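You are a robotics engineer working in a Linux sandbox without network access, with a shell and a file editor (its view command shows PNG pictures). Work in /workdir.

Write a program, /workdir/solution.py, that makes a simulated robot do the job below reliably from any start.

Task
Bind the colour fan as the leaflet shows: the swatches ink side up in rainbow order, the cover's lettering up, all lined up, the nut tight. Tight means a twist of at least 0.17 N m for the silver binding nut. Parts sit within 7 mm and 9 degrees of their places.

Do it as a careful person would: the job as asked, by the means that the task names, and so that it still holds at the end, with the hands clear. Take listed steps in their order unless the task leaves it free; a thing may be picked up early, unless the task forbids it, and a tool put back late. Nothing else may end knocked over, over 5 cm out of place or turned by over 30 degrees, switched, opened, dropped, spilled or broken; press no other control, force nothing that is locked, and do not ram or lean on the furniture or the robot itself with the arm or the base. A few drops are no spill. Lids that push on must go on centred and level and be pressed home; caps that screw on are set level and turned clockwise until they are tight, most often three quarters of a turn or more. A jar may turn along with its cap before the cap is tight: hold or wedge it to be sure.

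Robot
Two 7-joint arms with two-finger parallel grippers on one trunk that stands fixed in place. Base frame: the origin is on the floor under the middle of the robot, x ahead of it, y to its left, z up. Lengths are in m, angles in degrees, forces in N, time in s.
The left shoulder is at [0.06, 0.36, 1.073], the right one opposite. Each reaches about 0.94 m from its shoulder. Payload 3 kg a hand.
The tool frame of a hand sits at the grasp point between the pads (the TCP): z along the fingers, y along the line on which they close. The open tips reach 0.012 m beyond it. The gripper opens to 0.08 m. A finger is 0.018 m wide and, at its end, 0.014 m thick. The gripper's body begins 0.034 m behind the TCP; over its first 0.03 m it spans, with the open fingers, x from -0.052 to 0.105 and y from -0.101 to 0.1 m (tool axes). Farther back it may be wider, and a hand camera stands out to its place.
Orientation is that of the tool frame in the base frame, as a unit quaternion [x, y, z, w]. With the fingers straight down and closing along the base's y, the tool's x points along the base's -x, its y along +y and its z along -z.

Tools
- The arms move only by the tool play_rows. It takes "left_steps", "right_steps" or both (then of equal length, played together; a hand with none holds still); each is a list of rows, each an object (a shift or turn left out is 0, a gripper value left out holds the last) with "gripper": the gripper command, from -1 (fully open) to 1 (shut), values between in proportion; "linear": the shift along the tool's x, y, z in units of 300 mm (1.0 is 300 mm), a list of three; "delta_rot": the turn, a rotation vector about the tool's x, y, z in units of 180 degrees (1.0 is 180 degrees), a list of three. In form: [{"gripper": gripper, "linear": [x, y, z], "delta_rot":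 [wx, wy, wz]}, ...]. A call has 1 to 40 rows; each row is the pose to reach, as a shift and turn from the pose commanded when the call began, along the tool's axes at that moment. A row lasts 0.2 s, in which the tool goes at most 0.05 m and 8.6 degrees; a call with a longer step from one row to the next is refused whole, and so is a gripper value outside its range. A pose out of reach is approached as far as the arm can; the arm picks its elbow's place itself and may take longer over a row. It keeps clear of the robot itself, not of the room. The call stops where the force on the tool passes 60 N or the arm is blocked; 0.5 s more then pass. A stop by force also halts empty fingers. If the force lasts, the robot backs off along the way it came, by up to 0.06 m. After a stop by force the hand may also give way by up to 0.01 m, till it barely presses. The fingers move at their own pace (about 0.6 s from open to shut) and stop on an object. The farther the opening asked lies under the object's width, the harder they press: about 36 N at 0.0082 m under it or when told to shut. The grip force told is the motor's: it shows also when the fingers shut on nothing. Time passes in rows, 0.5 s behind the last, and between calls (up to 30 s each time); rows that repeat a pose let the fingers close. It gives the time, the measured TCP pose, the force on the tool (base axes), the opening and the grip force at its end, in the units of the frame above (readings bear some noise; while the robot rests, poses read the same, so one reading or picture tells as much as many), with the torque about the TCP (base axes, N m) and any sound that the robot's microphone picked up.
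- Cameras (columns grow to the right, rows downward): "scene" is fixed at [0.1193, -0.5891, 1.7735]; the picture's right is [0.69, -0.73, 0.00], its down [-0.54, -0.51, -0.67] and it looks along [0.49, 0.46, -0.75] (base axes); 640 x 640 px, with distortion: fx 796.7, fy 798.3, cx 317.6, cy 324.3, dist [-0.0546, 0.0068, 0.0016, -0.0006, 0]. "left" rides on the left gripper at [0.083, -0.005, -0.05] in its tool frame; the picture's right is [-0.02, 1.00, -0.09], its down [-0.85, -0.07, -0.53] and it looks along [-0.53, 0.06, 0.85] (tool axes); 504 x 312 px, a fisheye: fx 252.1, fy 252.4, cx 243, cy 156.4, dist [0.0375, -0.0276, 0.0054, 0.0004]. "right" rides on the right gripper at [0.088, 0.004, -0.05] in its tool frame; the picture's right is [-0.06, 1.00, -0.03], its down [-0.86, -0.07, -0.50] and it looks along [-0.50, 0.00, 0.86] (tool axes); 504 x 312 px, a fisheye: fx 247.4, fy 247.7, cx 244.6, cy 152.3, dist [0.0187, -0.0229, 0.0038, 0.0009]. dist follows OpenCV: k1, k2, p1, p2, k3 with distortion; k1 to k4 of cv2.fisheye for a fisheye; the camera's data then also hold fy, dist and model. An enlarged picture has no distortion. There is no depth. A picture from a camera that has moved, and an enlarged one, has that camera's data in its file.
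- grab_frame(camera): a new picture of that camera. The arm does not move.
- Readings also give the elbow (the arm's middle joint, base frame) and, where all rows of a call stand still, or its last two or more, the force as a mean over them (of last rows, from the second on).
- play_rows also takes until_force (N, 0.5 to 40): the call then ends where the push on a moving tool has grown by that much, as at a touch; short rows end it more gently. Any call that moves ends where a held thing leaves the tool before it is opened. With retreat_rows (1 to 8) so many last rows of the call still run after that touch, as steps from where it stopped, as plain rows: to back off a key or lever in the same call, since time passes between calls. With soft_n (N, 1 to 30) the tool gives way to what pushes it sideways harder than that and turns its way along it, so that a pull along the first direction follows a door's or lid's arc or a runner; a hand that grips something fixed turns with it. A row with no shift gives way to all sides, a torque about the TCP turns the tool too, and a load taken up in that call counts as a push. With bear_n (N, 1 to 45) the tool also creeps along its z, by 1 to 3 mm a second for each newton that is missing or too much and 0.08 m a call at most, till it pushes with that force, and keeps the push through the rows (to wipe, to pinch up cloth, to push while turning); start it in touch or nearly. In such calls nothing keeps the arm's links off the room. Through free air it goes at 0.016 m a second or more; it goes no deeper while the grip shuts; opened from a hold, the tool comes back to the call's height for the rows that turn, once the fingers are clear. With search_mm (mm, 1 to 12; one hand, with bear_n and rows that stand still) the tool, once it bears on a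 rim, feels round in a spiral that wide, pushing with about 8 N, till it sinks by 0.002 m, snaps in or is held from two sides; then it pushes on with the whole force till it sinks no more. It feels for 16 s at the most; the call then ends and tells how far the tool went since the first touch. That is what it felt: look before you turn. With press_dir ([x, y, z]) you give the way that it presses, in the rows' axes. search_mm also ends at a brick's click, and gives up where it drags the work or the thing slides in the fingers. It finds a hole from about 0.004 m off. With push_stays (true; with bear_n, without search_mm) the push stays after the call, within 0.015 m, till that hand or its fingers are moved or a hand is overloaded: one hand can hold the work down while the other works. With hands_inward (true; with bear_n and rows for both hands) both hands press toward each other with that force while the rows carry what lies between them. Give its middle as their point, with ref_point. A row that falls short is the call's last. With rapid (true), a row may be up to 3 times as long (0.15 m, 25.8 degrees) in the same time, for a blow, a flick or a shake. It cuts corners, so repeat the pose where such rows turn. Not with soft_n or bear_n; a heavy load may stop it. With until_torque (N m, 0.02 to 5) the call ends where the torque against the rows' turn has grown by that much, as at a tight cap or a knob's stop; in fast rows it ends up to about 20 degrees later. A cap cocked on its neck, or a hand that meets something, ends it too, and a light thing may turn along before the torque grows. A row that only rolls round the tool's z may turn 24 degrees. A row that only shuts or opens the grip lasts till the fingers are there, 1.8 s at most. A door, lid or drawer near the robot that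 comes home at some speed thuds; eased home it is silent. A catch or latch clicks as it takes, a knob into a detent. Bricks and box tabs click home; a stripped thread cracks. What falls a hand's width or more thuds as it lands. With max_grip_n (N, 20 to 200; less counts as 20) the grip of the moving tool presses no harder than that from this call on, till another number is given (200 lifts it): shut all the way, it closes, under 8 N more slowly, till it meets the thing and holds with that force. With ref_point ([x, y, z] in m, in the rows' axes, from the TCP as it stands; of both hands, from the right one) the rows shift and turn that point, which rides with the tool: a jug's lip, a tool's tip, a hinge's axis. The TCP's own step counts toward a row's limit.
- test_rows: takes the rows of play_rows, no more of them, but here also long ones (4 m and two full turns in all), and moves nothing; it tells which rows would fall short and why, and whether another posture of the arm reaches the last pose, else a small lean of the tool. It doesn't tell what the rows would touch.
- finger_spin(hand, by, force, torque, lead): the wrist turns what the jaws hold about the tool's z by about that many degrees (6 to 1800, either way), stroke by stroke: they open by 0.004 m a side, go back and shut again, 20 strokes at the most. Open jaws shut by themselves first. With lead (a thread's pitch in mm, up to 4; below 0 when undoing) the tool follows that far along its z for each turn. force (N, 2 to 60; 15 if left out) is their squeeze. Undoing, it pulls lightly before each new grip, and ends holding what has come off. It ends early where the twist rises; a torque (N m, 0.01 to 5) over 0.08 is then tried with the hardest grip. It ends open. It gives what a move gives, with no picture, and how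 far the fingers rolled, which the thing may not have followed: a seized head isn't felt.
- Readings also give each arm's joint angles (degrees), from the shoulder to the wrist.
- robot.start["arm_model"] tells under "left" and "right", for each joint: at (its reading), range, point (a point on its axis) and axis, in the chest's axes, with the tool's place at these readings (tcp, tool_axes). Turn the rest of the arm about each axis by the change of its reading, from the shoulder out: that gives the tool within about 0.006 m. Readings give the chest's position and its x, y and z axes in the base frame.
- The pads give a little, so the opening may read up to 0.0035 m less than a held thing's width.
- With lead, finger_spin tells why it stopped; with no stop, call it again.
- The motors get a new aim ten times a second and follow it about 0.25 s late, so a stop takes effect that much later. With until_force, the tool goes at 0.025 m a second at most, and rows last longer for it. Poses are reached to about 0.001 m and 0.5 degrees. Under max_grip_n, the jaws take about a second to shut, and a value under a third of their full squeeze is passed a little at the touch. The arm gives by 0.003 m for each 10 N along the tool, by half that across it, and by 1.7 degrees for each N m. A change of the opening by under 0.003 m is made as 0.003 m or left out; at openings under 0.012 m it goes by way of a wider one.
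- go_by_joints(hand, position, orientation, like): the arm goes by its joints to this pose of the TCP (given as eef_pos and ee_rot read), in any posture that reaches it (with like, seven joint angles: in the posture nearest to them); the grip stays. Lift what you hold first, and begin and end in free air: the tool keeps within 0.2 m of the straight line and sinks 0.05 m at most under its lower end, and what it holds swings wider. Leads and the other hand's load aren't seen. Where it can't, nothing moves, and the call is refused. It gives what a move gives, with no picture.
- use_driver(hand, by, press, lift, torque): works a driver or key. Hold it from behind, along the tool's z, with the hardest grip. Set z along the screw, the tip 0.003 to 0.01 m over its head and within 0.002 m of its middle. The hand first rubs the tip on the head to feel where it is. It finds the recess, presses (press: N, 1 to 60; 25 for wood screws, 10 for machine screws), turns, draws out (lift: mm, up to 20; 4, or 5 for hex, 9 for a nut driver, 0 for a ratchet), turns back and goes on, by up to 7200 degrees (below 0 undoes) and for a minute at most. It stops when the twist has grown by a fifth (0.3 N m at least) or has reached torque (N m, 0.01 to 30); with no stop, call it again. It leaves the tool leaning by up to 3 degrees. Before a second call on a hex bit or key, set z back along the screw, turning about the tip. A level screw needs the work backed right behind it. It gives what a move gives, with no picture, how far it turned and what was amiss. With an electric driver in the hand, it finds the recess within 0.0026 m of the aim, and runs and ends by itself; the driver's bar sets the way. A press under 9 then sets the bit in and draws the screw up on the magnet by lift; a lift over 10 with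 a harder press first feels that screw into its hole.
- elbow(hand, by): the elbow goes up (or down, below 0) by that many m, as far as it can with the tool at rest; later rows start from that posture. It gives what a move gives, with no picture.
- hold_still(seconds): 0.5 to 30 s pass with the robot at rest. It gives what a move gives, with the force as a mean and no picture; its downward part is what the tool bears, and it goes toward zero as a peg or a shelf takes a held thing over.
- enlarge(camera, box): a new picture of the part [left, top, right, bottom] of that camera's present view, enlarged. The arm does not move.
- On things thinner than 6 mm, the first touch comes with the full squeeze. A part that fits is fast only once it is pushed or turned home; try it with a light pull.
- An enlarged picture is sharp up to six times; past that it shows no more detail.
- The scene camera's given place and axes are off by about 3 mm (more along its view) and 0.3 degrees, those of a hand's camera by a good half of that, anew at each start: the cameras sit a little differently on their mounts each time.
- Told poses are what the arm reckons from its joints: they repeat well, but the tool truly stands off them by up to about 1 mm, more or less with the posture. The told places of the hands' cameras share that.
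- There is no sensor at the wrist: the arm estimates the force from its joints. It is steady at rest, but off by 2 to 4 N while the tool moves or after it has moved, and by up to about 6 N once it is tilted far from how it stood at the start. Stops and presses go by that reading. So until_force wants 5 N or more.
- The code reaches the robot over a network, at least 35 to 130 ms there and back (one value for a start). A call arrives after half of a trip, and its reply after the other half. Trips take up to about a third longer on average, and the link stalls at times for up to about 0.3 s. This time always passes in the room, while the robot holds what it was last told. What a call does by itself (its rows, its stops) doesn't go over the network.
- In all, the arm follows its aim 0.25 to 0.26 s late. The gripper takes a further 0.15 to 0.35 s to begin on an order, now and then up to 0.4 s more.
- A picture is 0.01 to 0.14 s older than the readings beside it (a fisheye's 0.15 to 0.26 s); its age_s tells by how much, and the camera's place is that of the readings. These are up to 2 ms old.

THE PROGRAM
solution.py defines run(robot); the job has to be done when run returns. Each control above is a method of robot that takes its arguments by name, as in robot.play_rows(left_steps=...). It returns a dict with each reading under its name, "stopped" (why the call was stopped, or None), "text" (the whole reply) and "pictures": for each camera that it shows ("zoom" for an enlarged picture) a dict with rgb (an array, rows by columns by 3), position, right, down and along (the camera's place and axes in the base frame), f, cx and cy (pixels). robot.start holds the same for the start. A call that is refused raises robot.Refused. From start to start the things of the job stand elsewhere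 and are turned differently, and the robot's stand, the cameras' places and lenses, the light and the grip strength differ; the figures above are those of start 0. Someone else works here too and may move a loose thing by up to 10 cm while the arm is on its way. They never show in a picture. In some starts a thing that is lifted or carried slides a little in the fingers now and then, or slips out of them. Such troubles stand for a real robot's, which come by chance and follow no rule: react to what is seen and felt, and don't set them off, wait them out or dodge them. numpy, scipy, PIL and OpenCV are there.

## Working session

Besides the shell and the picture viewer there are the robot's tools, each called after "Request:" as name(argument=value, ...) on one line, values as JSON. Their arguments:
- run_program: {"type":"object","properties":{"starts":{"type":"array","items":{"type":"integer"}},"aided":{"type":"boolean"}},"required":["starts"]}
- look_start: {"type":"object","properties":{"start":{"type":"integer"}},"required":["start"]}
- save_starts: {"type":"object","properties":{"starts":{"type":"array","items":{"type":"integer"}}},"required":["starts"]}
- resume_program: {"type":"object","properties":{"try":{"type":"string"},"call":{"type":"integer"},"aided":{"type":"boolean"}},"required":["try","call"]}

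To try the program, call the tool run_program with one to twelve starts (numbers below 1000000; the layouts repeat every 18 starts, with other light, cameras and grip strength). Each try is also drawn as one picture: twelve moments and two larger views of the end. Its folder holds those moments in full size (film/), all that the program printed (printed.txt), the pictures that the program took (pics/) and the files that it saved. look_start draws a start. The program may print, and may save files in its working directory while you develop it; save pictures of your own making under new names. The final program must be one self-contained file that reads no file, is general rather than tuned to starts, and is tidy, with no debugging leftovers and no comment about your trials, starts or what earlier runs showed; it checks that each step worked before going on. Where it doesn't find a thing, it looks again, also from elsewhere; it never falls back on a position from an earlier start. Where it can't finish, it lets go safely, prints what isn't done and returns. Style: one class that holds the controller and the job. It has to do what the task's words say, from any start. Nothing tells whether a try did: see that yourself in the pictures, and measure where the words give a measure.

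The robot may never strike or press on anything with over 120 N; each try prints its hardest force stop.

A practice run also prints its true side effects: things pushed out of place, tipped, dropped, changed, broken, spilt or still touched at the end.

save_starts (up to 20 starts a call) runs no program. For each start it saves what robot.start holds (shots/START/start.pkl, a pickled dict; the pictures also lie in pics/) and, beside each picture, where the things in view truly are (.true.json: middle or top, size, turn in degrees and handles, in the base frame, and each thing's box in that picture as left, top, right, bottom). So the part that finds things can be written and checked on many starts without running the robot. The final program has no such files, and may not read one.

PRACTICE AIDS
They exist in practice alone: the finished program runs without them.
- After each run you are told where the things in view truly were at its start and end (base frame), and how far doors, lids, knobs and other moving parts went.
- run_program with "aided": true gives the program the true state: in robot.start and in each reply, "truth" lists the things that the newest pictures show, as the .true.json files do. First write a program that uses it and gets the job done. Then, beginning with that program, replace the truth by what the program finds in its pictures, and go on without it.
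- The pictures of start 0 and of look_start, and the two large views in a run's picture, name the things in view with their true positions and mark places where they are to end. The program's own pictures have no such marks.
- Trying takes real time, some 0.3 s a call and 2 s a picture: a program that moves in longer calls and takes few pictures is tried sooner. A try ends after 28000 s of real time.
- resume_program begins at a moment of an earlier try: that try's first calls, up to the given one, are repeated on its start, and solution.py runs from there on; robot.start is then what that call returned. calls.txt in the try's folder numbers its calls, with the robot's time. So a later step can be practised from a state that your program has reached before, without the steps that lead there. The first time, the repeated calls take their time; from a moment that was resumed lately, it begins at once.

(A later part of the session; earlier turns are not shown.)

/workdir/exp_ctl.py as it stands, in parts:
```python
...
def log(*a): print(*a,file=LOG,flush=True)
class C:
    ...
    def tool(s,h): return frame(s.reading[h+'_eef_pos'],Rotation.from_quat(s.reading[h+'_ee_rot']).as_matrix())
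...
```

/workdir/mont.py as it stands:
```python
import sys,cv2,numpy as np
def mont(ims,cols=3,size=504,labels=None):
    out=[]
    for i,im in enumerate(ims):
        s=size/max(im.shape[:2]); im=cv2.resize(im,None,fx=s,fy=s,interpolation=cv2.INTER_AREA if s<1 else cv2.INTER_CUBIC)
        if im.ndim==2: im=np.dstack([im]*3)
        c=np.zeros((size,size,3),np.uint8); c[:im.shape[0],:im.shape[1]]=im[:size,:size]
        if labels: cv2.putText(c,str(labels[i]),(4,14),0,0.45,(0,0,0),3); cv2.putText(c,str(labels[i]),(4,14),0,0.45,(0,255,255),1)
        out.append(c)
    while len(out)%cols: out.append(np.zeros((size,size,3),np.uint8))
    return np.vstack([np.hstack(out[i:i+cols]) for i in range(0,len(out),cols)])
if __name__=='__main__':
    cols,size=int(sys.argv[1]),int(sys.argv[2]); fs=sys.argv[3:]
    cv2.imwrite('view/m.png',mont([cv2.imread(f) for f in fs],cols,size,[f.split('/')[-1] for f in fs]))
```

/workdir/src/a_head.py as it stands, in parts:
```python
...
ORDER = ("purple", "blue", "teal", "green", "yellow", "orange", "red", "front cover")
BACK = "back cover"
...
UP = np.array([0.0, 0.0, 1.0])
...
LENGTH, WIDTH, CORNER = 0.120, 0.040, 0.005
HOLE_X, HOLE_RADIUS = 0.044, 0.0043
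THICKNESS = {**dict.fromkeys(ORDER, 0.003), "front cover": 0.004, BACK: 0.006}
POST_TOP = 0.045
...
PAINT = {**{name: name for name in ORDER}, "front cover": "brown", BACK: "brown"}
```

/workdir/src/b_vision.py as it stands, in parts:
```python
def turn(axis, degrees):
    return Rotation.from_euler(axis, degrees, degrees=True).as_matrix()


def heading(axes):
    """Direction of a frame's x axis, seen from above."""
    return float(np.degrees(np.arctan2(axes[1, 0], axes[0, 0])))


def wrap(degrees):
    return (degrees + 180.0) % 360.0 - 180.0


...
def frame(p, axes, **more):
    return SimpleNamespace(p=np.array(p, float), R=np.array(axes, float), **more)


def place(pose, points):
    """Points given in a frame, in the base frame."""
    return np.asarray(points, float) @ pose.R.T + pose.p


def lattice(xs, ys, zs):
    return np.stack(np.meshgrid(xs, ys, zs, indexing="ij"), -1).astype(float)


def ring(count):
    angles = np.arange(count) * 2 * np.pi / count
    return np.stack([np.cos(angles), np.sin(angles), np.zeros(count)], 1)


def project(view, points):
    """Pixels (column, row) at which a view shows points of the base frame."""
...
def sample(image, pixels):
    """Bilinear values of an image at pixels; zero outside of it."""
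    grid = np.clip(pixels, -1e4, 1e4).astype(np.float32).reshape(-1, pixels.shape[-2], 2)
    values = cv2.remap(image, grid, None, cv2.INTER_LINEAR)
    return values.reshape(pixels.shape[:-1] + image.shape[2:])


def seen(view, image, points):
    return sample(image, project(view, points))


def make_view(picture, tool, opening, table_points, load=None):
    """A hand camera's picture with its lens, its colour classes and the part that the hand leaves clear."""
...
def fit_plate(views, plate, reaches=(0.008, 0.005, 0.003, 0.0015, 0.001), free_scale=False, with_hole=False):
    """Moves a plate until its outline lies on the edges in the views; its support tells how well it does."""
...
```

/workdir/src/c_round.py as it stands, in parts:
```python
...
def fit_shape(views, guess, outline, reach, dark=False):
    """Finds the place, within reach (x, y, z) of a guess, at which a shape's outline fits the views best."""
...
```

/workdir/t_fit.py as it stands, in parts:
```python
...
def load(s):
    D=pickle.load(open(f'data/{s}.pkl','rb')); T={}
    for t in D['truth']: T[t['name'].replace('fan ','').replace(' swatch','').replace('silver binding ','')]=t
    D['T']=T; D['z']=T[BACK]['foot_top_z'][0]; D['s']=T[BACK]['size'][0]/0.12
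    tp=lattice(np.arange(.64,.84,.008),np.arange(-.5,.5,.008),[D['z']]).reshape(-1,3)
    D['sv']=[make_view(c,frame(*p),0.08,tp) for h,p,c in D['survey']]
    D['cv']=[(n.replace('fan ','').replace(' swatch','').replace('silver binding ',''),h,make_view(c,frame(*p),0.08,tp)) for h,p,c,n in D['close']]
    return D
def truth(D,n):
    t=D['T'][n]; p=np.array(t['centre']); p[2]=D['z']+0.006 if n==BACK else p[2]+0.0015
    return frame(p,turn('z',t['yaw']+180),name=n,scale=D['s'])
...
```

```bash
cd /workdir && sed -i 's/BACK: 0.006}/BACK: 0.008}/' src/a_head.py && cat > src/d_find.py <<'EOF'


def overhead(views, kind, points):
    """The share of a colour class at points, as a mean over the views that show them."""
    pixels = [project(view, points) for view in views]
    total = sum(sample(view.share[kind] * view.clear, at) for view, at in zip(views, pixels))
    return total / np.maximum(sum(sample(view.clear, at) for view, at in zip(views, pixels)), 0.5)


def swatch_level(views, area):
    """The height at which the views agree best about where the swatches' colours are."""
    colours = [view.tint[..., :2] * (view.clear * sum(view.share[name] for name in ORDER[:-1]))[..., None] for view in views]

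    def agreement(z):
        points = area[::2, ::2] * [1, 1, 0] + z * UP
        maps = np.array([seen(view, image, points) for view, image in zip(views, colours)])
        return np.sum(maps.sum(0) ** 2) / np.sum(maps ** 2)
    return max(np.arange(*WORK_HEIGHTS, 0.004), key=agreement)


def peaks(score, count, apart):
    """Cells of the highest scores, some way apart from each other."""
    score = score.copy()
    for _ in range(count):
        cell = np.unravel_index(score.argmax(), score.shape)
        if score[cell] > 0.15:
            yield cell
        cv2.circle(score, (int(cell[1]), int(cell[0])), round(apart / CELL), 0, -1)


def plates_of_paint(views, name, area, scale):
    """Plates of a part's colour that the views show in an area, the likeliest first."""
    share = overhead(views, PAINT[name], area)
    cells = lattice(*2 * [np.arange(-24, 25) * CELL], [0])[:, :, 0]
    yaws = np.arange(0, 180, 7.5)
    scores = []
    for yaw in yaws:
        beyond = (np.abs(cells @ turn("z", yaw))[..., :2] - np.array([LENGTH, WIDTH]) * scale / 2).max(-1)
        inside, around = beyond < 0, (beyond > 0.002) & (beyond < 0.01)
        scores.append(cv2.filter2D(share, -1, inside / inside.sum() - around / around.sum(), borderType=cv2.BORDER_CONSTANT))
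    plates = []
    for cell in peaks(np.max(scores, 0), 4, 0.042):
        plate = frame(area[cell], turn("z", yaws[np.argmax(scores, 0)[cell]]), name=name, scale=scale)
        showing = [view for view in views if seen(view, view.clear, face(plate)).mean() > 0.4]
        if showing:
            plate = fit_plate(showing, plate, (0.012, 0.008, 0.008, 0.005, 0.003, 0.0015))
            if plate.support > 0.35 and plate.R[2, 2] > 0.72 and overhead(showing, PAINT[name], face(plate)).mean() > 0.4:
                plates.append(tell_ends(showing, plate))
    return sorted(plates, key=lambda plate: -plate.support)


def face(plate, spacing=0.004):
    """Points all over a plate's top face."""
    xs, ys = (np.linspace(-size / 2, size / 2, round(size / spacing) + 1) for size in (LENGTH, WIDTH))
    return place(plate, lattice(xs, ys, [0]).reshape(-1, 3) * plate.scale)


def tell_ends(views, plate):
    """Turns a plate's frame toward its hole or post, and tells the two covers apart."""
    def paint_at(end, points):
        return overhead(views, PAINT[plate.name], place(end, points * plate.scale)).mean()

    def hole(end):
        return paint_at(end, [HOLE_X, 0, 0] + 0.007 * ring(12)) - paint_at(end, [HOLE_X, 0, -0.0015] + 0.0018 * ring(12))

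    def lettering(end):
        strip = place(end, lattice(np.arange(-0.05, -0.015, 0.001), np.arange(-0.004, 0.005, 0.001), [0]) * plate.scale)
        return np.mean([np.log(seen(view, view.rgb, strip)[..., 2].mean() + 8)
                        - np.log(np.median(seen(view, view.rgb, face(end))[:, 2]) + 8) for view in whole])

    def brass(end):
        thread = lattice([HOLE_X - 0.002, HOLE_X + 0.002], [-0.002, 0.002], POST_TOP - THICKNESS[BACK] - np.arange(12) * 0.001)
        return sum(overhead(views, kind, place(end, thread * plate.scale)).mean() for kind in ("yellow", "orange", "wood"))

    whole = [view for view in views if seen(view, view.clear, face(plate)).mean() > 0.9] or views
    ends = [frame(plate.p, plate.R @ turn("z", yaw), name=plate.name, scale=plate.scale, support=plate.support) for yaw in (0, 180)]
    plate.dbg=np.round([[f(e) for e in ends] for f in ((hole,) if PAINT[plate.name] != "brown" else (lettering,brass))],2).tolist()
    for e in ends: e.dbg=plate.dbg
    if PAINT[plate.name] != "brown":
        return max(ends, key=hole)
    lettered = max(map(lettering, ends)) > 0.33
    cover = max(ends, key=lettering if lettered else brass)
    cover.name = ORDER[-1] if lettered else BACK
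    return cover
EOF
cat >> src/a_head.py <<'EOF'

CELL = 0.003
WORK_HEIGHTS = (0.66, 0.83)
EOF
cat > t_find.py <<'EOF'
from t_fit import *
import glob
exec(open('src/c_round.py').read()+open('src/d_find.py').read())
def load2(s):
    if s<126: return load(s)
    D=pickle.load(open(glob.glob(f'runs/*_start{s}/survey.pkl')[0],'rb')); T=D['T']
    D['z']=T[BACK]['foot_top_z'][0]; D['s']=T[BACK]['size'][0]/0.12
    tp=lattice(np.arange(.64,.84,.008),np.arange(-.5,.5,.008),[.745]).reshape(-1,3)
    D['sv']=[make_view(*a,tp) for h,a in D['survey']]
    for vs in (D['sv'][:3],D['sv'][3:]):
        o=[]
        for v in vs:
            c=v.clear; v.clear=np.ones_like(c); o.append((fit_shape([v],v.tool.p,pad_outline,[0.0056]*3,True).p-v.tool.p)@v.tool.R); v.clear=c
        for v in vs: v.p=v.p-v.tool.R@np.median(o,0)
    return D
if __name__=='__main__':
  for s in map(int,sys.argv[1:]):
    D=load2(s); vs=D['sv']; t0=time.time()
    area=lattice(np.arange(.48,1.0,CELL),np.arange(-.7,.7,CELL),[0])[:,:,0]
    z=swatch_level(vs,area); area[...,2]=z-0.005; out=[]; sc=[]; hm=[]
    for n in ORDER:
        c=plates_of_paint(vs,n,area,1.0)
        for k,p in enumerate(c):
            t=truth(D,p.name); e=np.linalg.norm((p.p-t.p)[:2]); a=abs(wrap(heading(p.R)-heading(t.R)))
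            if e<0.012:
                sh=[v for v in vs if seen(v,v.clear,face(p)).mean()>0.4]
                if len(sh)>1: sc.append(fit_plate(sh,p,(0.004,0.003,0.002,0.002,0.001),True).scale)
            if n!='front cover' and k==0: hm.append(round(abs(np.diff(p.dbg[0])[0]),2))
            if n=='front cover' or k or e>0.012 or a>5 or p.support<0.6: out.append(f"{p.name[:3]}{k} e{e*1e3:.0f} a{a:.0f} s{p.support:.2f} {p.dbg}")
        if not c: out.append('MISSING '+n)
    print(s,'z',round((z-D['z'])*1e3),'sc',round(D['s'],3),round(np.median(sc),3),round(np.std(sc),3),'hole',min(hm),round(time.time()-t0,1),'|'.join(out))
EOF
python3 t_find.py 126 127 128 129 130 131 114 115 116 117 118 119 120 121 122 123 124 125
```

```text
126 z 14 sc 1.033 1.021 0.004 hole 0.0 1.9 pur1 e20 a0 s0.60 [[-0.20000000298023224, -0.0]]|pur2 e21 a0 s0.56 [[-0.0, 0.17000000178813934]]|blu1 e17 a180 s0.60 [[-0.3799999952316284, -0.0]]|blu2 e21 a0 s0.59 [[-0.0, -0.03999999910593033]]|tea1 e24 a180 s0.57 [[-0.0, 0.3799999952316284]]|tea2 e36 a180 s0.55 [[-0.0, -0.0]]|gre1 e19 a179 s0.57 [[-0.3499999940395355, -0.0]]|gre2 e24 a180 s0.51 [[-0.0, 0.3400000035762787]]|yel1 e29 a180 s0.55 [[0.0, -0.0]]|yel2 e30 a0 s0.52 [[-0.0, 0.05000000074505806]]|ora1 e28 a180 s0.53 [[-0.009999999776482582, 0.009999999776482582]]|ora2 e39 a180 s0.48 [[-0.0, 0.0]]|red1 e20 a0 s0.56 [[-0.10999999940395355, 0.0]]|red2 e35 a0 s0.49 [[-0.0, -0.0]]|fro0 e1 a0 s0.76 [[-0.12999999523162842, 0.6299999952316284], [0.0, 0.03999999910593033]]|bac1 e3 a0 s0.69 [[-0.20000000298023224, -0.019999999552965164], [0.009999999776482582, 0.8500000238418579]]|bac2 e21 a179 s0.44 [[0.05999999865889549, -0.05999999865889549], [0.009999999776482582, 0.009999999776482582]]|fro3 e477 a33 s0.43 [[-0.05000000074505806, 0.36000001430511475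], [0.0, 0.009999999776482582]]
127 z 12 sc 0.992 0.984 0.007 hole 0.0 1.8 pur1 e26 a0 s0.52 [[0.009999999776482582, -0.0]]|pur2 e27 a180 s0.52 [[-0.0, 0.0]]|blu1 e31 a179 s0.50 [[0.0, -0.0]]|blu2 e40 a180 s0.49 [[0.0, 0.0]]|tea1 e36 a180 s0.50 [[-0.0, -0.0]]|tea2 e31 a180 s0.48 [[0.0, -0.0]]|gre1 e42 a1 s0.44 [[-0.0, 0.0]]|gre2 e38 a180 s0.41 [[0.0, -0.0]]|yel1 e36 a179 s0.49 [[0.0, 0.0]]|yel2 e34 a180 s0.48 [[0.0, -0.0]]|ora0 e1 a180 s0.83 [[-0.0, -0.10999999940395355]]|ora1 e39 a180 s0.43 [[0.009999999776482582, -0.009999999776482582]]|ora2 e30 a1 s0.37 [[0.0, 0.07999999821186066]]|red1 e28 a0 s0.49 [[0.0, 0.0]]|red2 e34 a0 s0.48 [[-0.009999999776482582, 0.0]]|bac0 e0 a0 s0.95 [[-0.03999999910593033, -0.23999999463558197], [0.9800000190734863, 0.019999999552965164]]|fro1 e1 a0 s0.75 [[0.6100000143051147, -0.10000000149011612], [0.15000000596046448, 0.0]]|fro2 e155 a51 s0.55 [[0.4000000059604645, -0.10999999940395355], [0.019999999552965164, 0.0]]|bac3 e28 a180 s0.55 [[-0.09000000357627869, 0.28999999165534973], [0.019999999552965164, 0.019999999552965164]]
128 z 16 sc 0.983 0.973 0.007 hole 0.0 1.9 pur1 e18 a0 s0.55 [[-0.17000000178813934, 0.0]]|pur2 e27 a0 s0.53 [[-0.0, 0.0]]|blu1 e25 a180 s0.53 [[-0.0, 0.10999999940395355]]|blu2 e30 a0 s0.52 [[0.0, -0.0]]|tea1 e23 a179 s0.54 [[0.18000000715255737, 0.0]]|tea2 e27 a0 s0.53 [[0.0, 0.25999999046325684]]|gre1 e35 a180 s0.41 [[-0.0, -0.0]]|gre2 e33 a179 s0.38 [[-0.0, 0.0]]|yel0 e1 a180 s0.91 [[-0.03999999910593033, -0.0]]|yel1 e32 a180 s0.50 [[-0.0, 0.0]]|yel2 e28 a180 s0.50 [[0.0, 0.1599999964237213]]|ora1 e36 a0 s0.49 [[-0.0, 0.03999999910593033]]|ora2 e40 a0 s0.39 [[-0.009999999776482582, 0.0]]|red1 e18 a0 s0.54 [[0.09000000357627869, -0.0]]|red2 e20 a180 s0.53 [[0.0, 0.10000000149011612]]|bac0 e1 a0 s0.94 [[-0.019999999552965164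, -0.2199999988079071], [0.9599999785423279, 0.0]]|fro1 e1 a0 s0.81 [[0.6200000047683716, -0.07999999821186066], [0.0, 0.17000000178813934]]|bac2 e19 a1 s0.65 [[0.27000001072883606, -0.07999999821186066], [0.0, 0.0]]|bac3 e24 a0 s0.53 [[-0.05000000074505806, 0.14000000059604645], [0.019999999552965164, 0.0]]
129 z 16 sc 0.933 0.925 0.007 hole 0.0 1.8 blu1 e27 a0 s0.36 [[-0.0, 0.0]]|tea1 e25 a178 s0.48 [[-0.0, 0.05999999865889549]]|tea2 e36 a179 s0.39 [[-0.0, 0.0]]|gre0 e1 a3 s0.60 [[-0.0, 0.0]]|yel1 e32 a179 s0.40 [[-0.0, 0.0]]|ora0 e4 a179 s0.64 [[-0.1899999976158142, -0.0]]|ora1 e35 a0 s0.35 [[0.12999999523162842, 0.0]]|red1 e29 a0 s0.38 [[0.0, 0.0]]|red2 e37 a0 s0.37 [[-0.0, 0.0]]|bac0 e4 a3 s0.87 [[-0.14000000059604645, 0.019999999552965164], [0.0, 0.7599999904632568]]|fro1 e1 a1 s0.65 [[0.5199999809265137, -0.12999999523162842], [0.0, 0.10999999940395355]]|bac2 e20 a178 s0.54 [[0.2199999988079071, -0.009999999776482582], [0.0, 0.0]]
130 z 14 sc 1.042 1.03 0.009 hole 0.0 1.8 pur1 e9 a0 s0.62 [[-0.0, -0.05999999865889549]]|pur2 e25 a0 s0.58 [[0.1599999964237213, -0.0]]|blu0 e3 a180 s0.92 [[0.0, 0.0]]|blu1 e3 a180 s0.90 [[0.0, 0.0]]|blu2 e27 a180 s0.58 [[0.0, 0.03999999910593033]]|tea1 e15 a1 s0.60 [[0.0, -0.30000001192092896]]|tea2 e36 a180 s0.51 [[-0.0, -0.0]]|gre1 e2 a0 s0.75 [[0.6700000166893005, 0.0]]|gre2 e39 a0 s0.44 [[-0.0, 0.0]]|yel0 e4 a179 s0.94 [[-0.0, -0.0]]|yel1 e17 a2 s0.69 [[0.0, -0.0]]|yel2 e27 a1 s0.55 [[0.4000000059604645, -0.0]]|ora1 e22 a0 s0.59 [[-0.009999999776482582, 0.18000000715255737]]|ora2 e20 a0 s0.57 [[-0.3100000023841858, -0.0]]|red1 e35 a0 s0.53 [[0.0, -0.0]]|red2 e23 a180 s0.51 [[0.05000000074505806, 0.0]]|bac0 e6 a1 s0.71 [[0.019999999552965164, -0.18000000715255737], [0.5099999904632568, 0.009999999776482582]]|bac1 e22 a1 s0.54 [[0.30000001192092896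, -0.10999999940395355], [0.2199999988079071, 0.009999999776482582]]|bac2 e17 a180 s0.49 [[-0.03999999910593033, -0.10000000149011612], [0.019999999552965164, 0.029999999329447746]]|bac3 e512 a40 s0.36 [[0.11999999731779099, -0.03999999910593033], [0.0, 0.0]]
131 z 14 sc 1.017 1.011 0.003 hole 0.01 1.8 pur1 e22 a180 s0.56 [[0.27000001072883606, -0.0]]|pur2 e22 a0 s0.56 [[-0.0, 0.3700000047683716]]|blu1 e29 a180 s0.52 [[0.0, 0.0]]|blu2 e38 a180 s0.50 [[0.0, -0.0]]|tea1 e25 a180 s0.53 [[0.0, -0.0]]|tea2 e36 a179 s0.53 [[-0.0, -0.0]]|gre1 e27 a180 s0.50 [[0.0, -0.0]]|gre2 e41 a1 s0.46 [[-0.0, 0.0]]|yel1 e27 a0 s0.53 [[0.009999999776482582, -0.0]]|yel2 e29 a180 s0.51 [[-0.0, 0.0]]|ora1 e41 a180 s0.45 [[0.12999999523162842, 0.0]]|ora2 e35 a0 s0.44 [[0.0, 0.12999999523162842]]|red1 e22 a180 s0.55 [[0.23999999463558197, 0.0]]|red2 e26 a0 s0.55 [[-0.0, 0.09000000357627869]]|bac0 e2 a0 s0.89 [[-0.03999999910593033, -0.23999999463558197], [0.5099999904632568, 0.0]]|fro1 e2 a0 s0.76 [[-0.07000000029802322, 0.5199999809265137], [0.0, 0.0]]|bac2 e20 a0 s0.59 [[-0.05999999865889549, 0.05999999865889549], [0.0, 0.0]]|bac3 e23 a180 s0.57 [[0.30000001192092896, -0.10000000149011612], [0.0, 0.0]]
114 z 17 sc 1.017 1.011 0.015 hole 0.0 2.4 pur1 e30 a0 s0.42 [[0.009999999776482582, -0.0]]|pur2 e34 a178 s0.39 [[-0.0, 0.029999999329447746]]|blu1 e6 a0 s0.52 [[-0.029999999329447746, 0.0]]|blu2 e28 a0 s0.39 [[-0.009999999776482582, 0.20000000298023224]]|tea1 e26 a1 s0.46 [[-0.009999999776482582, -0.0]]|tea2 e37 a1 s0.43 [[-0.0, 0.10000000149011612]]|gre1 e36 a180 s0.40 [[-0.0, -0.0]]|yel1 e31 a180 s0.44 [[0.029999999329447746, -0.0]]|yel2 e31 a1 s0.43 [[-0.0, 0.14000000059604645]]|ora1 e42 a0 s0.45 [[-0.0, -0.0]]|ora2 e21 a180 s0.42 [[-0.009999999776482582, 0.11999999731779099]]|red1 e16 a0 s0.45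 [[-0.14000000059604645, 0.0]]|red2 e40 a0 s0.42 [[-0.0, 0.009999999776482582]]|bac0 e4 a1 s0.78 [[-0.019999999552965164, -0.18000000715255737], [0.9599999785423279, 0.0]]|fro1 e5 a1 s0.70 [[0.4699999988079071, -0.11999999731779099], [0.0, 0.0]]|bac2 e23 a1 s0.51 [[0.18000000715255737, -0.07999999821186066], [0.07999999821186066, 0.0]]|fro3 e16 a1 s0.41 [[0.46000000834465027, -0.12999999523162842], [0.0, 0.019999999552965164]]
115 z 16 sc 1.067 1.059 0.007 hole 0.0 2.5 pur1 e30 a0 s0.55 [[-0.0, 0.15000000596046448]]|pur2 e18 a0 s0.55 [[-0.25, -0.0]]|blu1 e9 a0 s0.66 [[-0.0, -0.0]]|blu2 e25 a180 s0.53 [[0.0, 0.18000000715255737]]|tea1 e19 a0 s0.50 [[-0.0, -0.019999999552965164]]|tea2 e37 a0 s0.49 [[-0.0, 0.0]]|gre1 e16 a1 s0.47 [[-0.33000001311302185, -0.0]]|gre2 e45 a0 s0.40 [[-0.0, 0.0]]|yel0 e3 a179 s0.78 [[-0.07999999821186066, -0.05999999865889549]]|yel1 e23 a180 s0.55 [[-0.09000000357627869, -0.0]]|yel2 e18 a1 s0.54 [[-0.0, -0.10999999940395355]]|ora0 e2 a179 s0.79 [[-0.05999999865889549, -0.12999999523162842]]|ora1 e13 a1 s0.53 [[-0.15000000596046448, 0.009999999776482582]]|ora2 e41 a179 s0.50 [[0.0, -0.0]]|red1 e10 a1 s0.56 [[-0.0, -0.11999999731779099]]|red2 e27 a0 s0.49 [[0.33000001311302185, -0.0]]|bac0 e7 a1 s0.83 [[-0.12999999523162842, 0.009999999776482582], [0.009999999776482582, 0.6100000143051147]]|bac1 e12 a4 s0.70 [[-0.15000000596046448, 0.0], [0.009999999776482582, 0.3400000035762787]]|fro2 e4 a0 s0.62 [[-0.10999999940395355, 0.5199999809265137], [0.0, 0.019999999552965164]]|bac3 e19 a3 s0.61 [[-0.03999999910593033, 0.20999999344348907], [0.0, 0.009999999776482582]]
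116 z 10 sc 0.95 0.944 0.033 hole 0.0 2.4 pur1 e17 a180 s0.54 [[0.3100000023841858, -0.0]]|pur2 e28 a1 s0.50 [[0.0, -0.0]]|blu1 e28 a0 s0.52 [[-0.0, 0.019999999552965164]]|blu2 e23 a180 s0.49 [[0.029999999329447746, -0.0]]|tea1 e19 a180 s0.57 [[0.30000001192092896, -0.0]]|tea2 e31 a1 s0.50 [[0.0, -0.0]]|gre1 e11 a2 s0.50 [[-0.0, -0.1899999976158142]]|gre2 e41 a1 s0.48 [[0.0, -0.0]]|gre3 e59 a90 s0.36 [[0.0, 0.0]]|yel1 e22 a179 s0.48 [[-0.0, 0.009999999776482582]]|yel2 e45 a1 s0.47 [[-0.0, -0.0]]|ora0 e8 a179 s0.79 [[-0.019999999552965164, -0.07999999821186066]]|ora1 e33 a180 s0.42 [[0.0, -0.0]]|ora2 e43 a1 s0.41 [[0.0, 0.029999999329447746]]|red0 e6 a178 s0.82 [[0.0, 0.0]]|red1 e19 a0 s0.53 [[-0.019999999552965164, -0.0]]|red2 e12 a1 s0.51 [[0.11999999731779099, -0.0]]|bac0 e4 a0 s0.88 [[-0.029999999329447746, -0.23000000417232513], [0.9200000166893005, 0.0]]|fro1 e5 a0 s0.71 [[0.38999998569488525, -0.009999999776482582], [0.009999999776482582, 0.4000000059604645]]|bac2 e518 a92 s0.65 [[-0.11999999731779099, 0.2199999988079071], [0.009999999776482582, 0.0]]|fro3 e201 a77 s0.49 [[0.7200000286102295, -0.14000000059604645], [0.0, 0.009999999776482582]]
117 z 15 sc 1.05 1.031 0.028 hole 0.0 2.5 pur1 e3 a179 s0.70 [[-0.0, -0.0]]|pur2 e25 a2 s0.49 [[-0.0, 0.3499999940395355]]|blu1 e3 a1 s0.91 [[-0.0, -0.0]]|blu2 e20 a179 s0.51 [[0.0, -0.1899999976158142]]|tea1 e3 a0 s0.90 [[-0.0, 0.1599999964237213]]|tea2 e29 a0 s0.49 [[-0.0, 0.1899999976158142]]|tea3 e52 a179 s0.38 [[0.0, -0.0]]|gre1 e23 a179 s0.54 [[-0.009999999776482582, -0.029999999329447746]]|gre2 e28 a179 s0.53 [[0.03999999910593033, -0.0]]|yel0 e2 a179 s0.83 [[-0.0, -0.05999999865889549]]|yel1 e17 a179 s0.53 [[-0.0, -0.10000000149011612]]|yel2 e38 a179 s0.47 [[0.009999999776482582, -0.0]]|ora1 e4 a0 s0.81 [[0.15000000596046448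, -0.09000000357627869]]|ora2 e22 a0 s0.57 [[-0.03999999910593033, -0.029999999329447746]]|ora3 e43 a0 s0.39 [[-0.009999999776482582, -0.05999999865889549]]|red1 e2 a0 s0.82 [[-0.0, -0.0]]|red2 e23 a0 s0.54 [[-0.0, 0.029999999329447746]]|bac0 e3 a1 s0.81 [[-0.03999999910593033, -0.17000000178813934], [0.46000000834465027, 0.009999999776482582]]|fro1 e3 a0 s0.66 [[-0.07000000029802322, 0.4699999988079071], [0.0, 0.07000000029802322]]|bac2 e16 a1 s0.63 [[0.03999999910593033, -0.10999999940395355], [0.15000000596046448, 0.009999999776482582]]|fro3 e230 a97 s0.46 [[0.49000000953674316, 0.07000000029802322], [0.009999999776482582, 0.009999999776482582]]
118 z 16 sc 1.025 1.015 0.035 hole 0.0 2.4 pur1 e10 a1 s0.51 [[-0.03999999910593033, -0.0]]|pur2 e22 a1 s0.50 [[-0.0, 0.1599999964237213]]|blu1 e28 a0 s0.56 [[-0.0, 0.03999999910593033]]|blu2 e24 a180 s0.53 [[0.3100000023841858, -0.0]]|tea1 e1 a0 s0.75 [[-0.019999999552965164, -0.009999999776482582]]|tea2 e2 a0 s0.73 [[-0.019999999552965164, -0.0]]|gre1 e19 a1 s0.46 [[-0.0, -0.10999999940395355]]|gre2 e30 a0 s0.46 [[0.029999999329447746, -0.0]]|yel0 e2 a179 s0.95 [[-0.0, -0.0]]|yel1 e22 a1 s0.57 [[-0.0, -0.03999999910593033]]|yel2 e29 a1 s0.55 [[-0.0, 0.0]]|ora0 e1 a179 s0.91 [[-0.07999999821186066, -0.009999999776482582]]|ora1 e3 a0 s0.68 [[0.0, -0.0]]|ora2 e26 a1 s0.55 [[0.20000000298023224, 0.0]]|red1 e9 a180 s0.60 [[-0.0, -0.0]]|red2 e28 a0 s0.54 [[0.009999999776482582, -0.0]]|bac0 e2 a1 s0.66 [[-0.009999999776482582, -0.1899999976158142], [1.0, 0.0]]|fro1 e475 a116 s0.62 [[-0.14000000059604645, 0.5899999737739563], [0.009999999776482582, 0.0]]|fro2 e2 a0 s0.53 [[-0.07999999821186066, 0.44999998807907104], [0.6000000238418579, 0.0]]|bac3 e326 a57 s0.40 [[-0.03999999910593033, -0.12999999523162842], [0.009999999776482582, 0.0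]]
119 z 17 sc 1.083 1.057 0.019 hole 0.0 2.4 pur1 e7 a3 s0.73 [[-0.0, 0.019999999552965164]]|pur2 e38 a1 s0.44 [[-0.0, 0.0]]|blu1 e3 a1 s0.80 [[0.0, -0.0]]|blu2 e33 a1 s0.51 [[-0.0, -0.09000000357627869]]|tea1 e5 a0 s0.83 [[0.0, -0.0]]|tea2 e36 a0 s0.47 [[0.0, -0.0]]|gre1 e6 a3 s0.67 [[-0.0, 0.029999999329447746]]|gre2 e36 a0 s0.41 [[0.0, 0.0]]|yel0 e6 a178 s0.82 [[-0.0, -0.0]]|yel1 e26 a180 s0.51 [[-0.0, 0.029999999329447746]]|yel2 e41 a1 s0.42 [[-0.0, 0.0]]|ora1 e1 a179 s0.67 [[-0.03999999910593033, -0.03999999910593033]]|ora2 e42 a1 s0.38 [[-0.019999999552965164, 0.0]]|ora3 e40 a178 s0.37 [[-0.009999999776482582, -0.019999999552965164]]|red1 e11 a1 s0.56 [[-0.0, -0.03999999910593033]]|red2 e26 a0 s0.53 [[0.33000001311302185, -0.0]]|fro0 e6 a1 s0.63 [[-0.07000000029802322, 0.4099999964237213], [0.2199999988079071, 0.029999999329447746]]|bac1 e76 a3 s0.48 [[-0.5, -0.10999999940395355], [0.20999999344348907, 0.05000000074505806]]|bac2 e66 a175 s0.48 [[-0.5, -0.009999999776482582], [0.019999999552965164, 0.17000000178813934]]
120 z 15 sc 0.958 0.938 0.017 hole 0.0 2.2 pur0 e3 a1 s0.54 [[-0.009999999776482582, -0.0]]|gre0 e5 a178 s0.51 [[-0.0, -0.019999999552965164]]|yel0 e3 a179 s0.72 [[-0.0, -0.0]]|yel1 e14 a1 s0.39 [[0.0, 0.07000000029802322]]|ora0 e7 a1 s0.55 [[-0.0, 0.05000000074505806]]|red1 e25 a1 s0.44 [[-0.12999999523162842, 0.0]]|red2 e25 a1 s0.43 [[-0.0, 0.03999999910593033]]|bac0 e2 a1 s0.76 [[-0.15000000596046448, -0.029999999329447746], [0.019999999552965164, 0.9800000190734863]]|fro1 e4 a1 s0.48 [[-0.10000000149011612, 0.3499999940395355], [0.0, 0.18000000715255737]]|fro2 e323 a140 s0.36 [[0.6100000143051147, -0.09000000357627869], [0.019999999552965164, 0.009999999776482582]]
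121 z 8 sc 0.933 0.92 0.008 hole 0.0 2.3 pur0 e5 a177 s0.79 [[-0.0, -0.0]]|pur1 e30 a179 s0.45 [[0.0, -0.0]]|pur2 e22 a0 s0.45 [[0.0, -0.0]]|blu1 e3 a1 s0.76 [[0.029999999329447746, -0.0]]|blu2 e24 a0 s0.58 [[0.11999999731779099, -0.0]]|tea1 e29 a1 s0.49 [[-0.0, 0.0]]|tea2 e25 a179 s0.45 [[0.0, -0.0]]|gre1 e25 a180 s0.57 [[-0.0, -0.05000000074505806]]|gre2 e12 a180 s0.50 [[0.1599999964237213, -0.0]]|yel0 e6 a179 s0.86 [[-0.0, -0.009999999776482582]]|yel1 e28 a180 s0.50 [[0.0, -0.0]]|yel2 e43 a0 s0.44 [[-0.0, 0.0]]|ora0 e4 a178 s0.73 [[-0.05000000074505806, -0.07000000029802322]]|ora1 e34 a1 s0.38 [[0.05999999865889549, -0.0]]|ora2 e43 a0 s0.36 [[-0.0, -0.009999999776482582]]|red1 e7 a1 s0.52 [[-0.0, -0.20999999344348907]]|red2 e41 a1 s0.46 [[0.0, -0.0]]|bac0 e5 a1 s0.86 [[-0.25, -0.03999999910593033], [0.0, 0.7599999904632568]]|fro1 e5 a3 s0.65 [[-0.05999999865889549, 0.5], [0.009999999776482582, 0.0]]|fro2 e328 a105 s0.54 [[-0.09000000357627869, 0.38999998569488525], [0.0, 0.009999999776482582]]|fro3 e364 a75 s0.48 [[0.4300000071525574, -0.07000000029802322], [0.009999999776482582, 0.1599999964237213]]
122 z 14 sc 1.033 1.027 0.021 hole 0.0 2.2 pur1 e16 a1 s0.52 [[-0.15000000596046448, -0.0]]|pur2 e25 a0 s0.52 [[-0.0, 0.18000000715255737]]|blu1 e11 a1 s0.62 [[-0.0, -0.0]]|blu2 e21 a0 s0.57 [[-0.0, 0.38999998569488525]]|tea1 e22 a0 s0.58 [[-0.019999999552965164, -0.0]]|tea2 e34 a0 s0.53 [[-0.0, 0.019999999552965164]]|gre1 e3 a1 s0.80 [[-0.009999999776482582, 0.0]]|gre2 e35 a179 s0.45 [[-0.0, -0.0]]|yel0 e1 a179 s1.00 [[-0.0, -0.029999999329447746]]|yel1 e1 a180 s1.00 [[-0.0, -0.029999999329447746]]|yel2 e25 a0 s0.55 [[-0.0, 0.20000000298023224]]|yel3 e57 a180 s0.42 [[0.0, -0.0]]|ora1 e15 a0 s0.63 [[-0.2800000011920929, 0.0]]|ora2 e32 a0 s0.52 [[0.0, 0.009999999776482582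]]|red1 e15 a0 s0.60 [[-0.18000000715255737, -0.0]]|red2 e31 a1 s0.54 [[-0.0, 0.0]]|bac0 e2 a1 s0.81 [[-0.019999999552965164, -0.20999999344348907], [0.7099999785423279, 0.009999999776482582]]|bac1 e15 a1 s0.56 [[0.05999999865889549, -0.10999999940395355], [0.2199999988079071, 0.0]]|fro2 e4 a0 s0.51 [[-0.10000000149011612, 0.46000000834465027], [0.0, 0.05999999865889549]]|fro3 e197 a93 s0.51 [[-0.14000000059604645, 0.8700000047683716], [0.0, 0.0]]
123 z 11 sc 1.067 1.064 0.022 hole 0.0 2.7 pur0 e3 a179 s0.87 [[-0.0, -0.0]]|pur1 e8 a1 s0.60 [[-0.0, -0.0]]|pur2 e24 a0 s0.52 [[-0.0, 0.2800000011920929]]|blu1 e1 a1 s0.93 [[-0.0, 0.05999999865889549]]|blu2 e20 a180 s0.61 [[-0.0, -0.15000000596046448]]|blu3 e77 a66 s0.39 [[-0.009999999776482582, 0.019999999552965164]]|tea1 e3 a0 s0.87 [[-0.009999999776482582, 0.0]]|tea2 e25 a0 s0.53 [[-0.0, 0.25999999046325684]]|tea3 e46 a179 s0.40 [[0.0, -0.0]]|gre1 e3 a1 s0.70 [[-0.0, 0.46000000834465027]]|gre2 e35 a0 s0.45 [[0.0, 0.019999999552965164]]|yel0 e3 a179 s0.87 [[-0.009999999776482582, -0.11999999731779099]]|yel1 e4 a179 s0.77 [[-0.009999999776482582, -0.10000000149011612]]|yel2 e18 a179 s0.54 [[-0.009999999776482582, -0.10000000149011612]]|ora0 e3 a179 s0.80 [[-0.009999999776482582, -0.11999999731779099]]|ora1 e3 a179 s0.69 [[-0.0, -0.05000000074505806]]|ora2 e28 a0 s0.48 [[0.009999999776482582, 0.20000000298023224]]|red1 e2 a0 s0.83 [[-0.009999999776482582, 0.009999999776482582]]|red2 e18 a170 s0.52 [[-0.0, -0.029999999329447746]]|red3 e28 a0 s0.50 [[-0.0, 0.1599999964237213]]|bac0 e7 a3 s0.83 [[-0.029999999329447746, -0.12999999523162842], [0.25, 0.009999999776482582]]|fro1 e3 a0 s0.70 [[-0.12999999523162842, 0.4699999988079071], [0.0, 0.10000000149011612]]|bac2 e19 a2 s0.70 [[0.07999999821186066, -0.09000000357627869], [0.23999999463558197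, 0.009999999776482582]]|bac3 e10 a0 s0.63 [[-0.05999999865889549, -0.12999999523162842], [0.23000000417232513, 0.009999999776482582]]
124 z 12 sc 1.033 1.019 0.012 hole 0.0 2.5 pur1 e25 a0 s0.51 [[-0.0, 0.23000000417232513]]|pur2 e34 a180 s0.43 [[0.0, -0.0]]|blu1 e2 a1 s0.96 [[-0.0, 0.03999999910593033]]|blu2 e13 a179 s0.62 [[-0.0, -0.07999999821186066]]|tea1 e1 a0 s0.93 [[-0.009999999776482582, -0.0]]|tea2 e34 a0 s0.51 [[0.0, 0.0]]|gre1 e26 a1 s0.52 [[-0.0, 0.23000000417232513]]|gre2 e27 a179 s0.51 [[0.05999999865889549, -0.0]]|yel0 e2 a179 s0.94 [[-0.0, -0.019999999552965164]]|yel1 e26 a0 s0.53 [[-0.0, 0.15000000596046448]]|yel2 e28 a179 s0.50 [[0.05000000074505806, -0.0]]|ora0 e2 a179 s0.89 [[-0.009999999776482582, -0.07999999821186066]]|ora1 e34 a180 s0.56 [[0.009999999776482582, 0.0]]|ora2 e21 a179 s0.54 [[0.10999999940395355, -0.0]]|red1 e18 a0 s0.55 [[-0.09000000357627869, 0.0]]|red2 e31 a1 s0.55 [[-0.0, 0.0]]|fro0 e1 a1 s0.88 [[0.009999999776482582, 0.5600000023841858], [0.20000000298023224, 0.019999999552965164]]|bac1 e1 a1 s0.86 [[-0.12999999523162842, 0.019999999552965164], [0.0, 0.8199999928474426]]|bac2 e18 a179 s0.61 [[-0.05000000074505806, 0.17000000178813934], [0.019999999552965164, 0.0]]|fro3 e25 a0 s0.53 [[0.30000001192092896, 0.5299999713897705], [0.2199999988079071, 0.0]]
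125 z 18 sc 0.925 0.904 0.034 hole 0.0 2.5 pur1 e14 a3 s0.49 [[-0.07999999821186066, -0.0]]|pur2 e29 a2 s0.49 [[-0.0, 0.019999999552965164]]|pur3 e41 a75 s0.37 [[0.0, -0.009999999776482582]]|blu1 e9 a0 s0.73 [[0.009999999776482582, -0.05999999865889549]]|blu2 e32 a1 s0.48 [[0.0, -0.0]]|tea1 e24 a179 s0.50 [[-0.009999999776482582, -0.0]]|tea2 e30 a179 s0.49 [[-0.0, 0.05000000074505806]]|gre0 e1 a179 s0.64 [[-0.03999999910593033, -0.0]]|gre1 e32 a1 s0.42 [[0.0, -0.0]]|gre2 e21 a177 s0.39 [[0.0, 0.2800000011920929]]|yel0 e1 a177 s0.80 [[-0.0, -0.0]]|yel1 e10 a0 s0.69 [[-0.0, -0.09000000357627869]]|yel2 e27 a0 s0.47 [[0.009999999776482582, -0.0]]|yel3 e43 a76 s0.39 [[-0.0, 0.009999999776482582]]|ora1 e4 a0 s0.61 [[-0.05000000074505806, 0.07999999821186066]]|red1 e1 a180 s0.65 [[-0.0, -0.019999999552965164]]|red2 e28 a0 s0.46 [[-0.0, 0.10000000149011612]]|bac0 e5 a3 s0.75 [[-0.029999999329447746, -0.05999999865889549], [0.25, 0.0]]|fro1 e1 a0 s0.62 [[0.4099999964237213, -0.03999999910593033], [0.0, 0.019999999552965164]]|fro2 e189 a72 s0.59 [[0.38999998569488525, -0.12999999523162842], [0.12999999523162842, 0.0]]|bac3 e22 a2 s0.58 [[-0.10999999940395355, 0.2800000011920929], [0.07999999821186066, 0.0]]
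```

```bash
cd /workdir && cat > t_map.py <<'EOF'
from t_find import *
ims=[]
for s in map(int,sys.argv[1:]):
    D=load2(s); vs=D['sv']
    area=lattice(np.arange(.48,1.12,CELL),np.arange(-.7,.7,CELL),[D['z']])[:,:,0]
    for v in vs: v.share['paper']=(v.share['grey']*(v.tint[...,2]>-0.3)).astype(np.float32)
    g,t=overhead(vs,'paper',area),overhead(vs,'table',area)
    rgb=sum(seen(v,v.rgb*v.clear[...,None],area) for v in vs)/np.maximum(sum(seen(v,v.clear,area) for v in vs),.5)[...,None]
    ims.append(np.hstack([rgb[::-1,::-1,::-1],255*np.dstack([0*g,t,g])[::-1,::-1]]).astype(np.uint8))
cv2.imwrite('view/m.png',np.vstack([np.hstack(ims[i:i+2]) for i in range(0,len(ims),2)]))
EOF
python3 t_map.py 126 127 128 129 130 131 116 119
```

```text
(no output)
```

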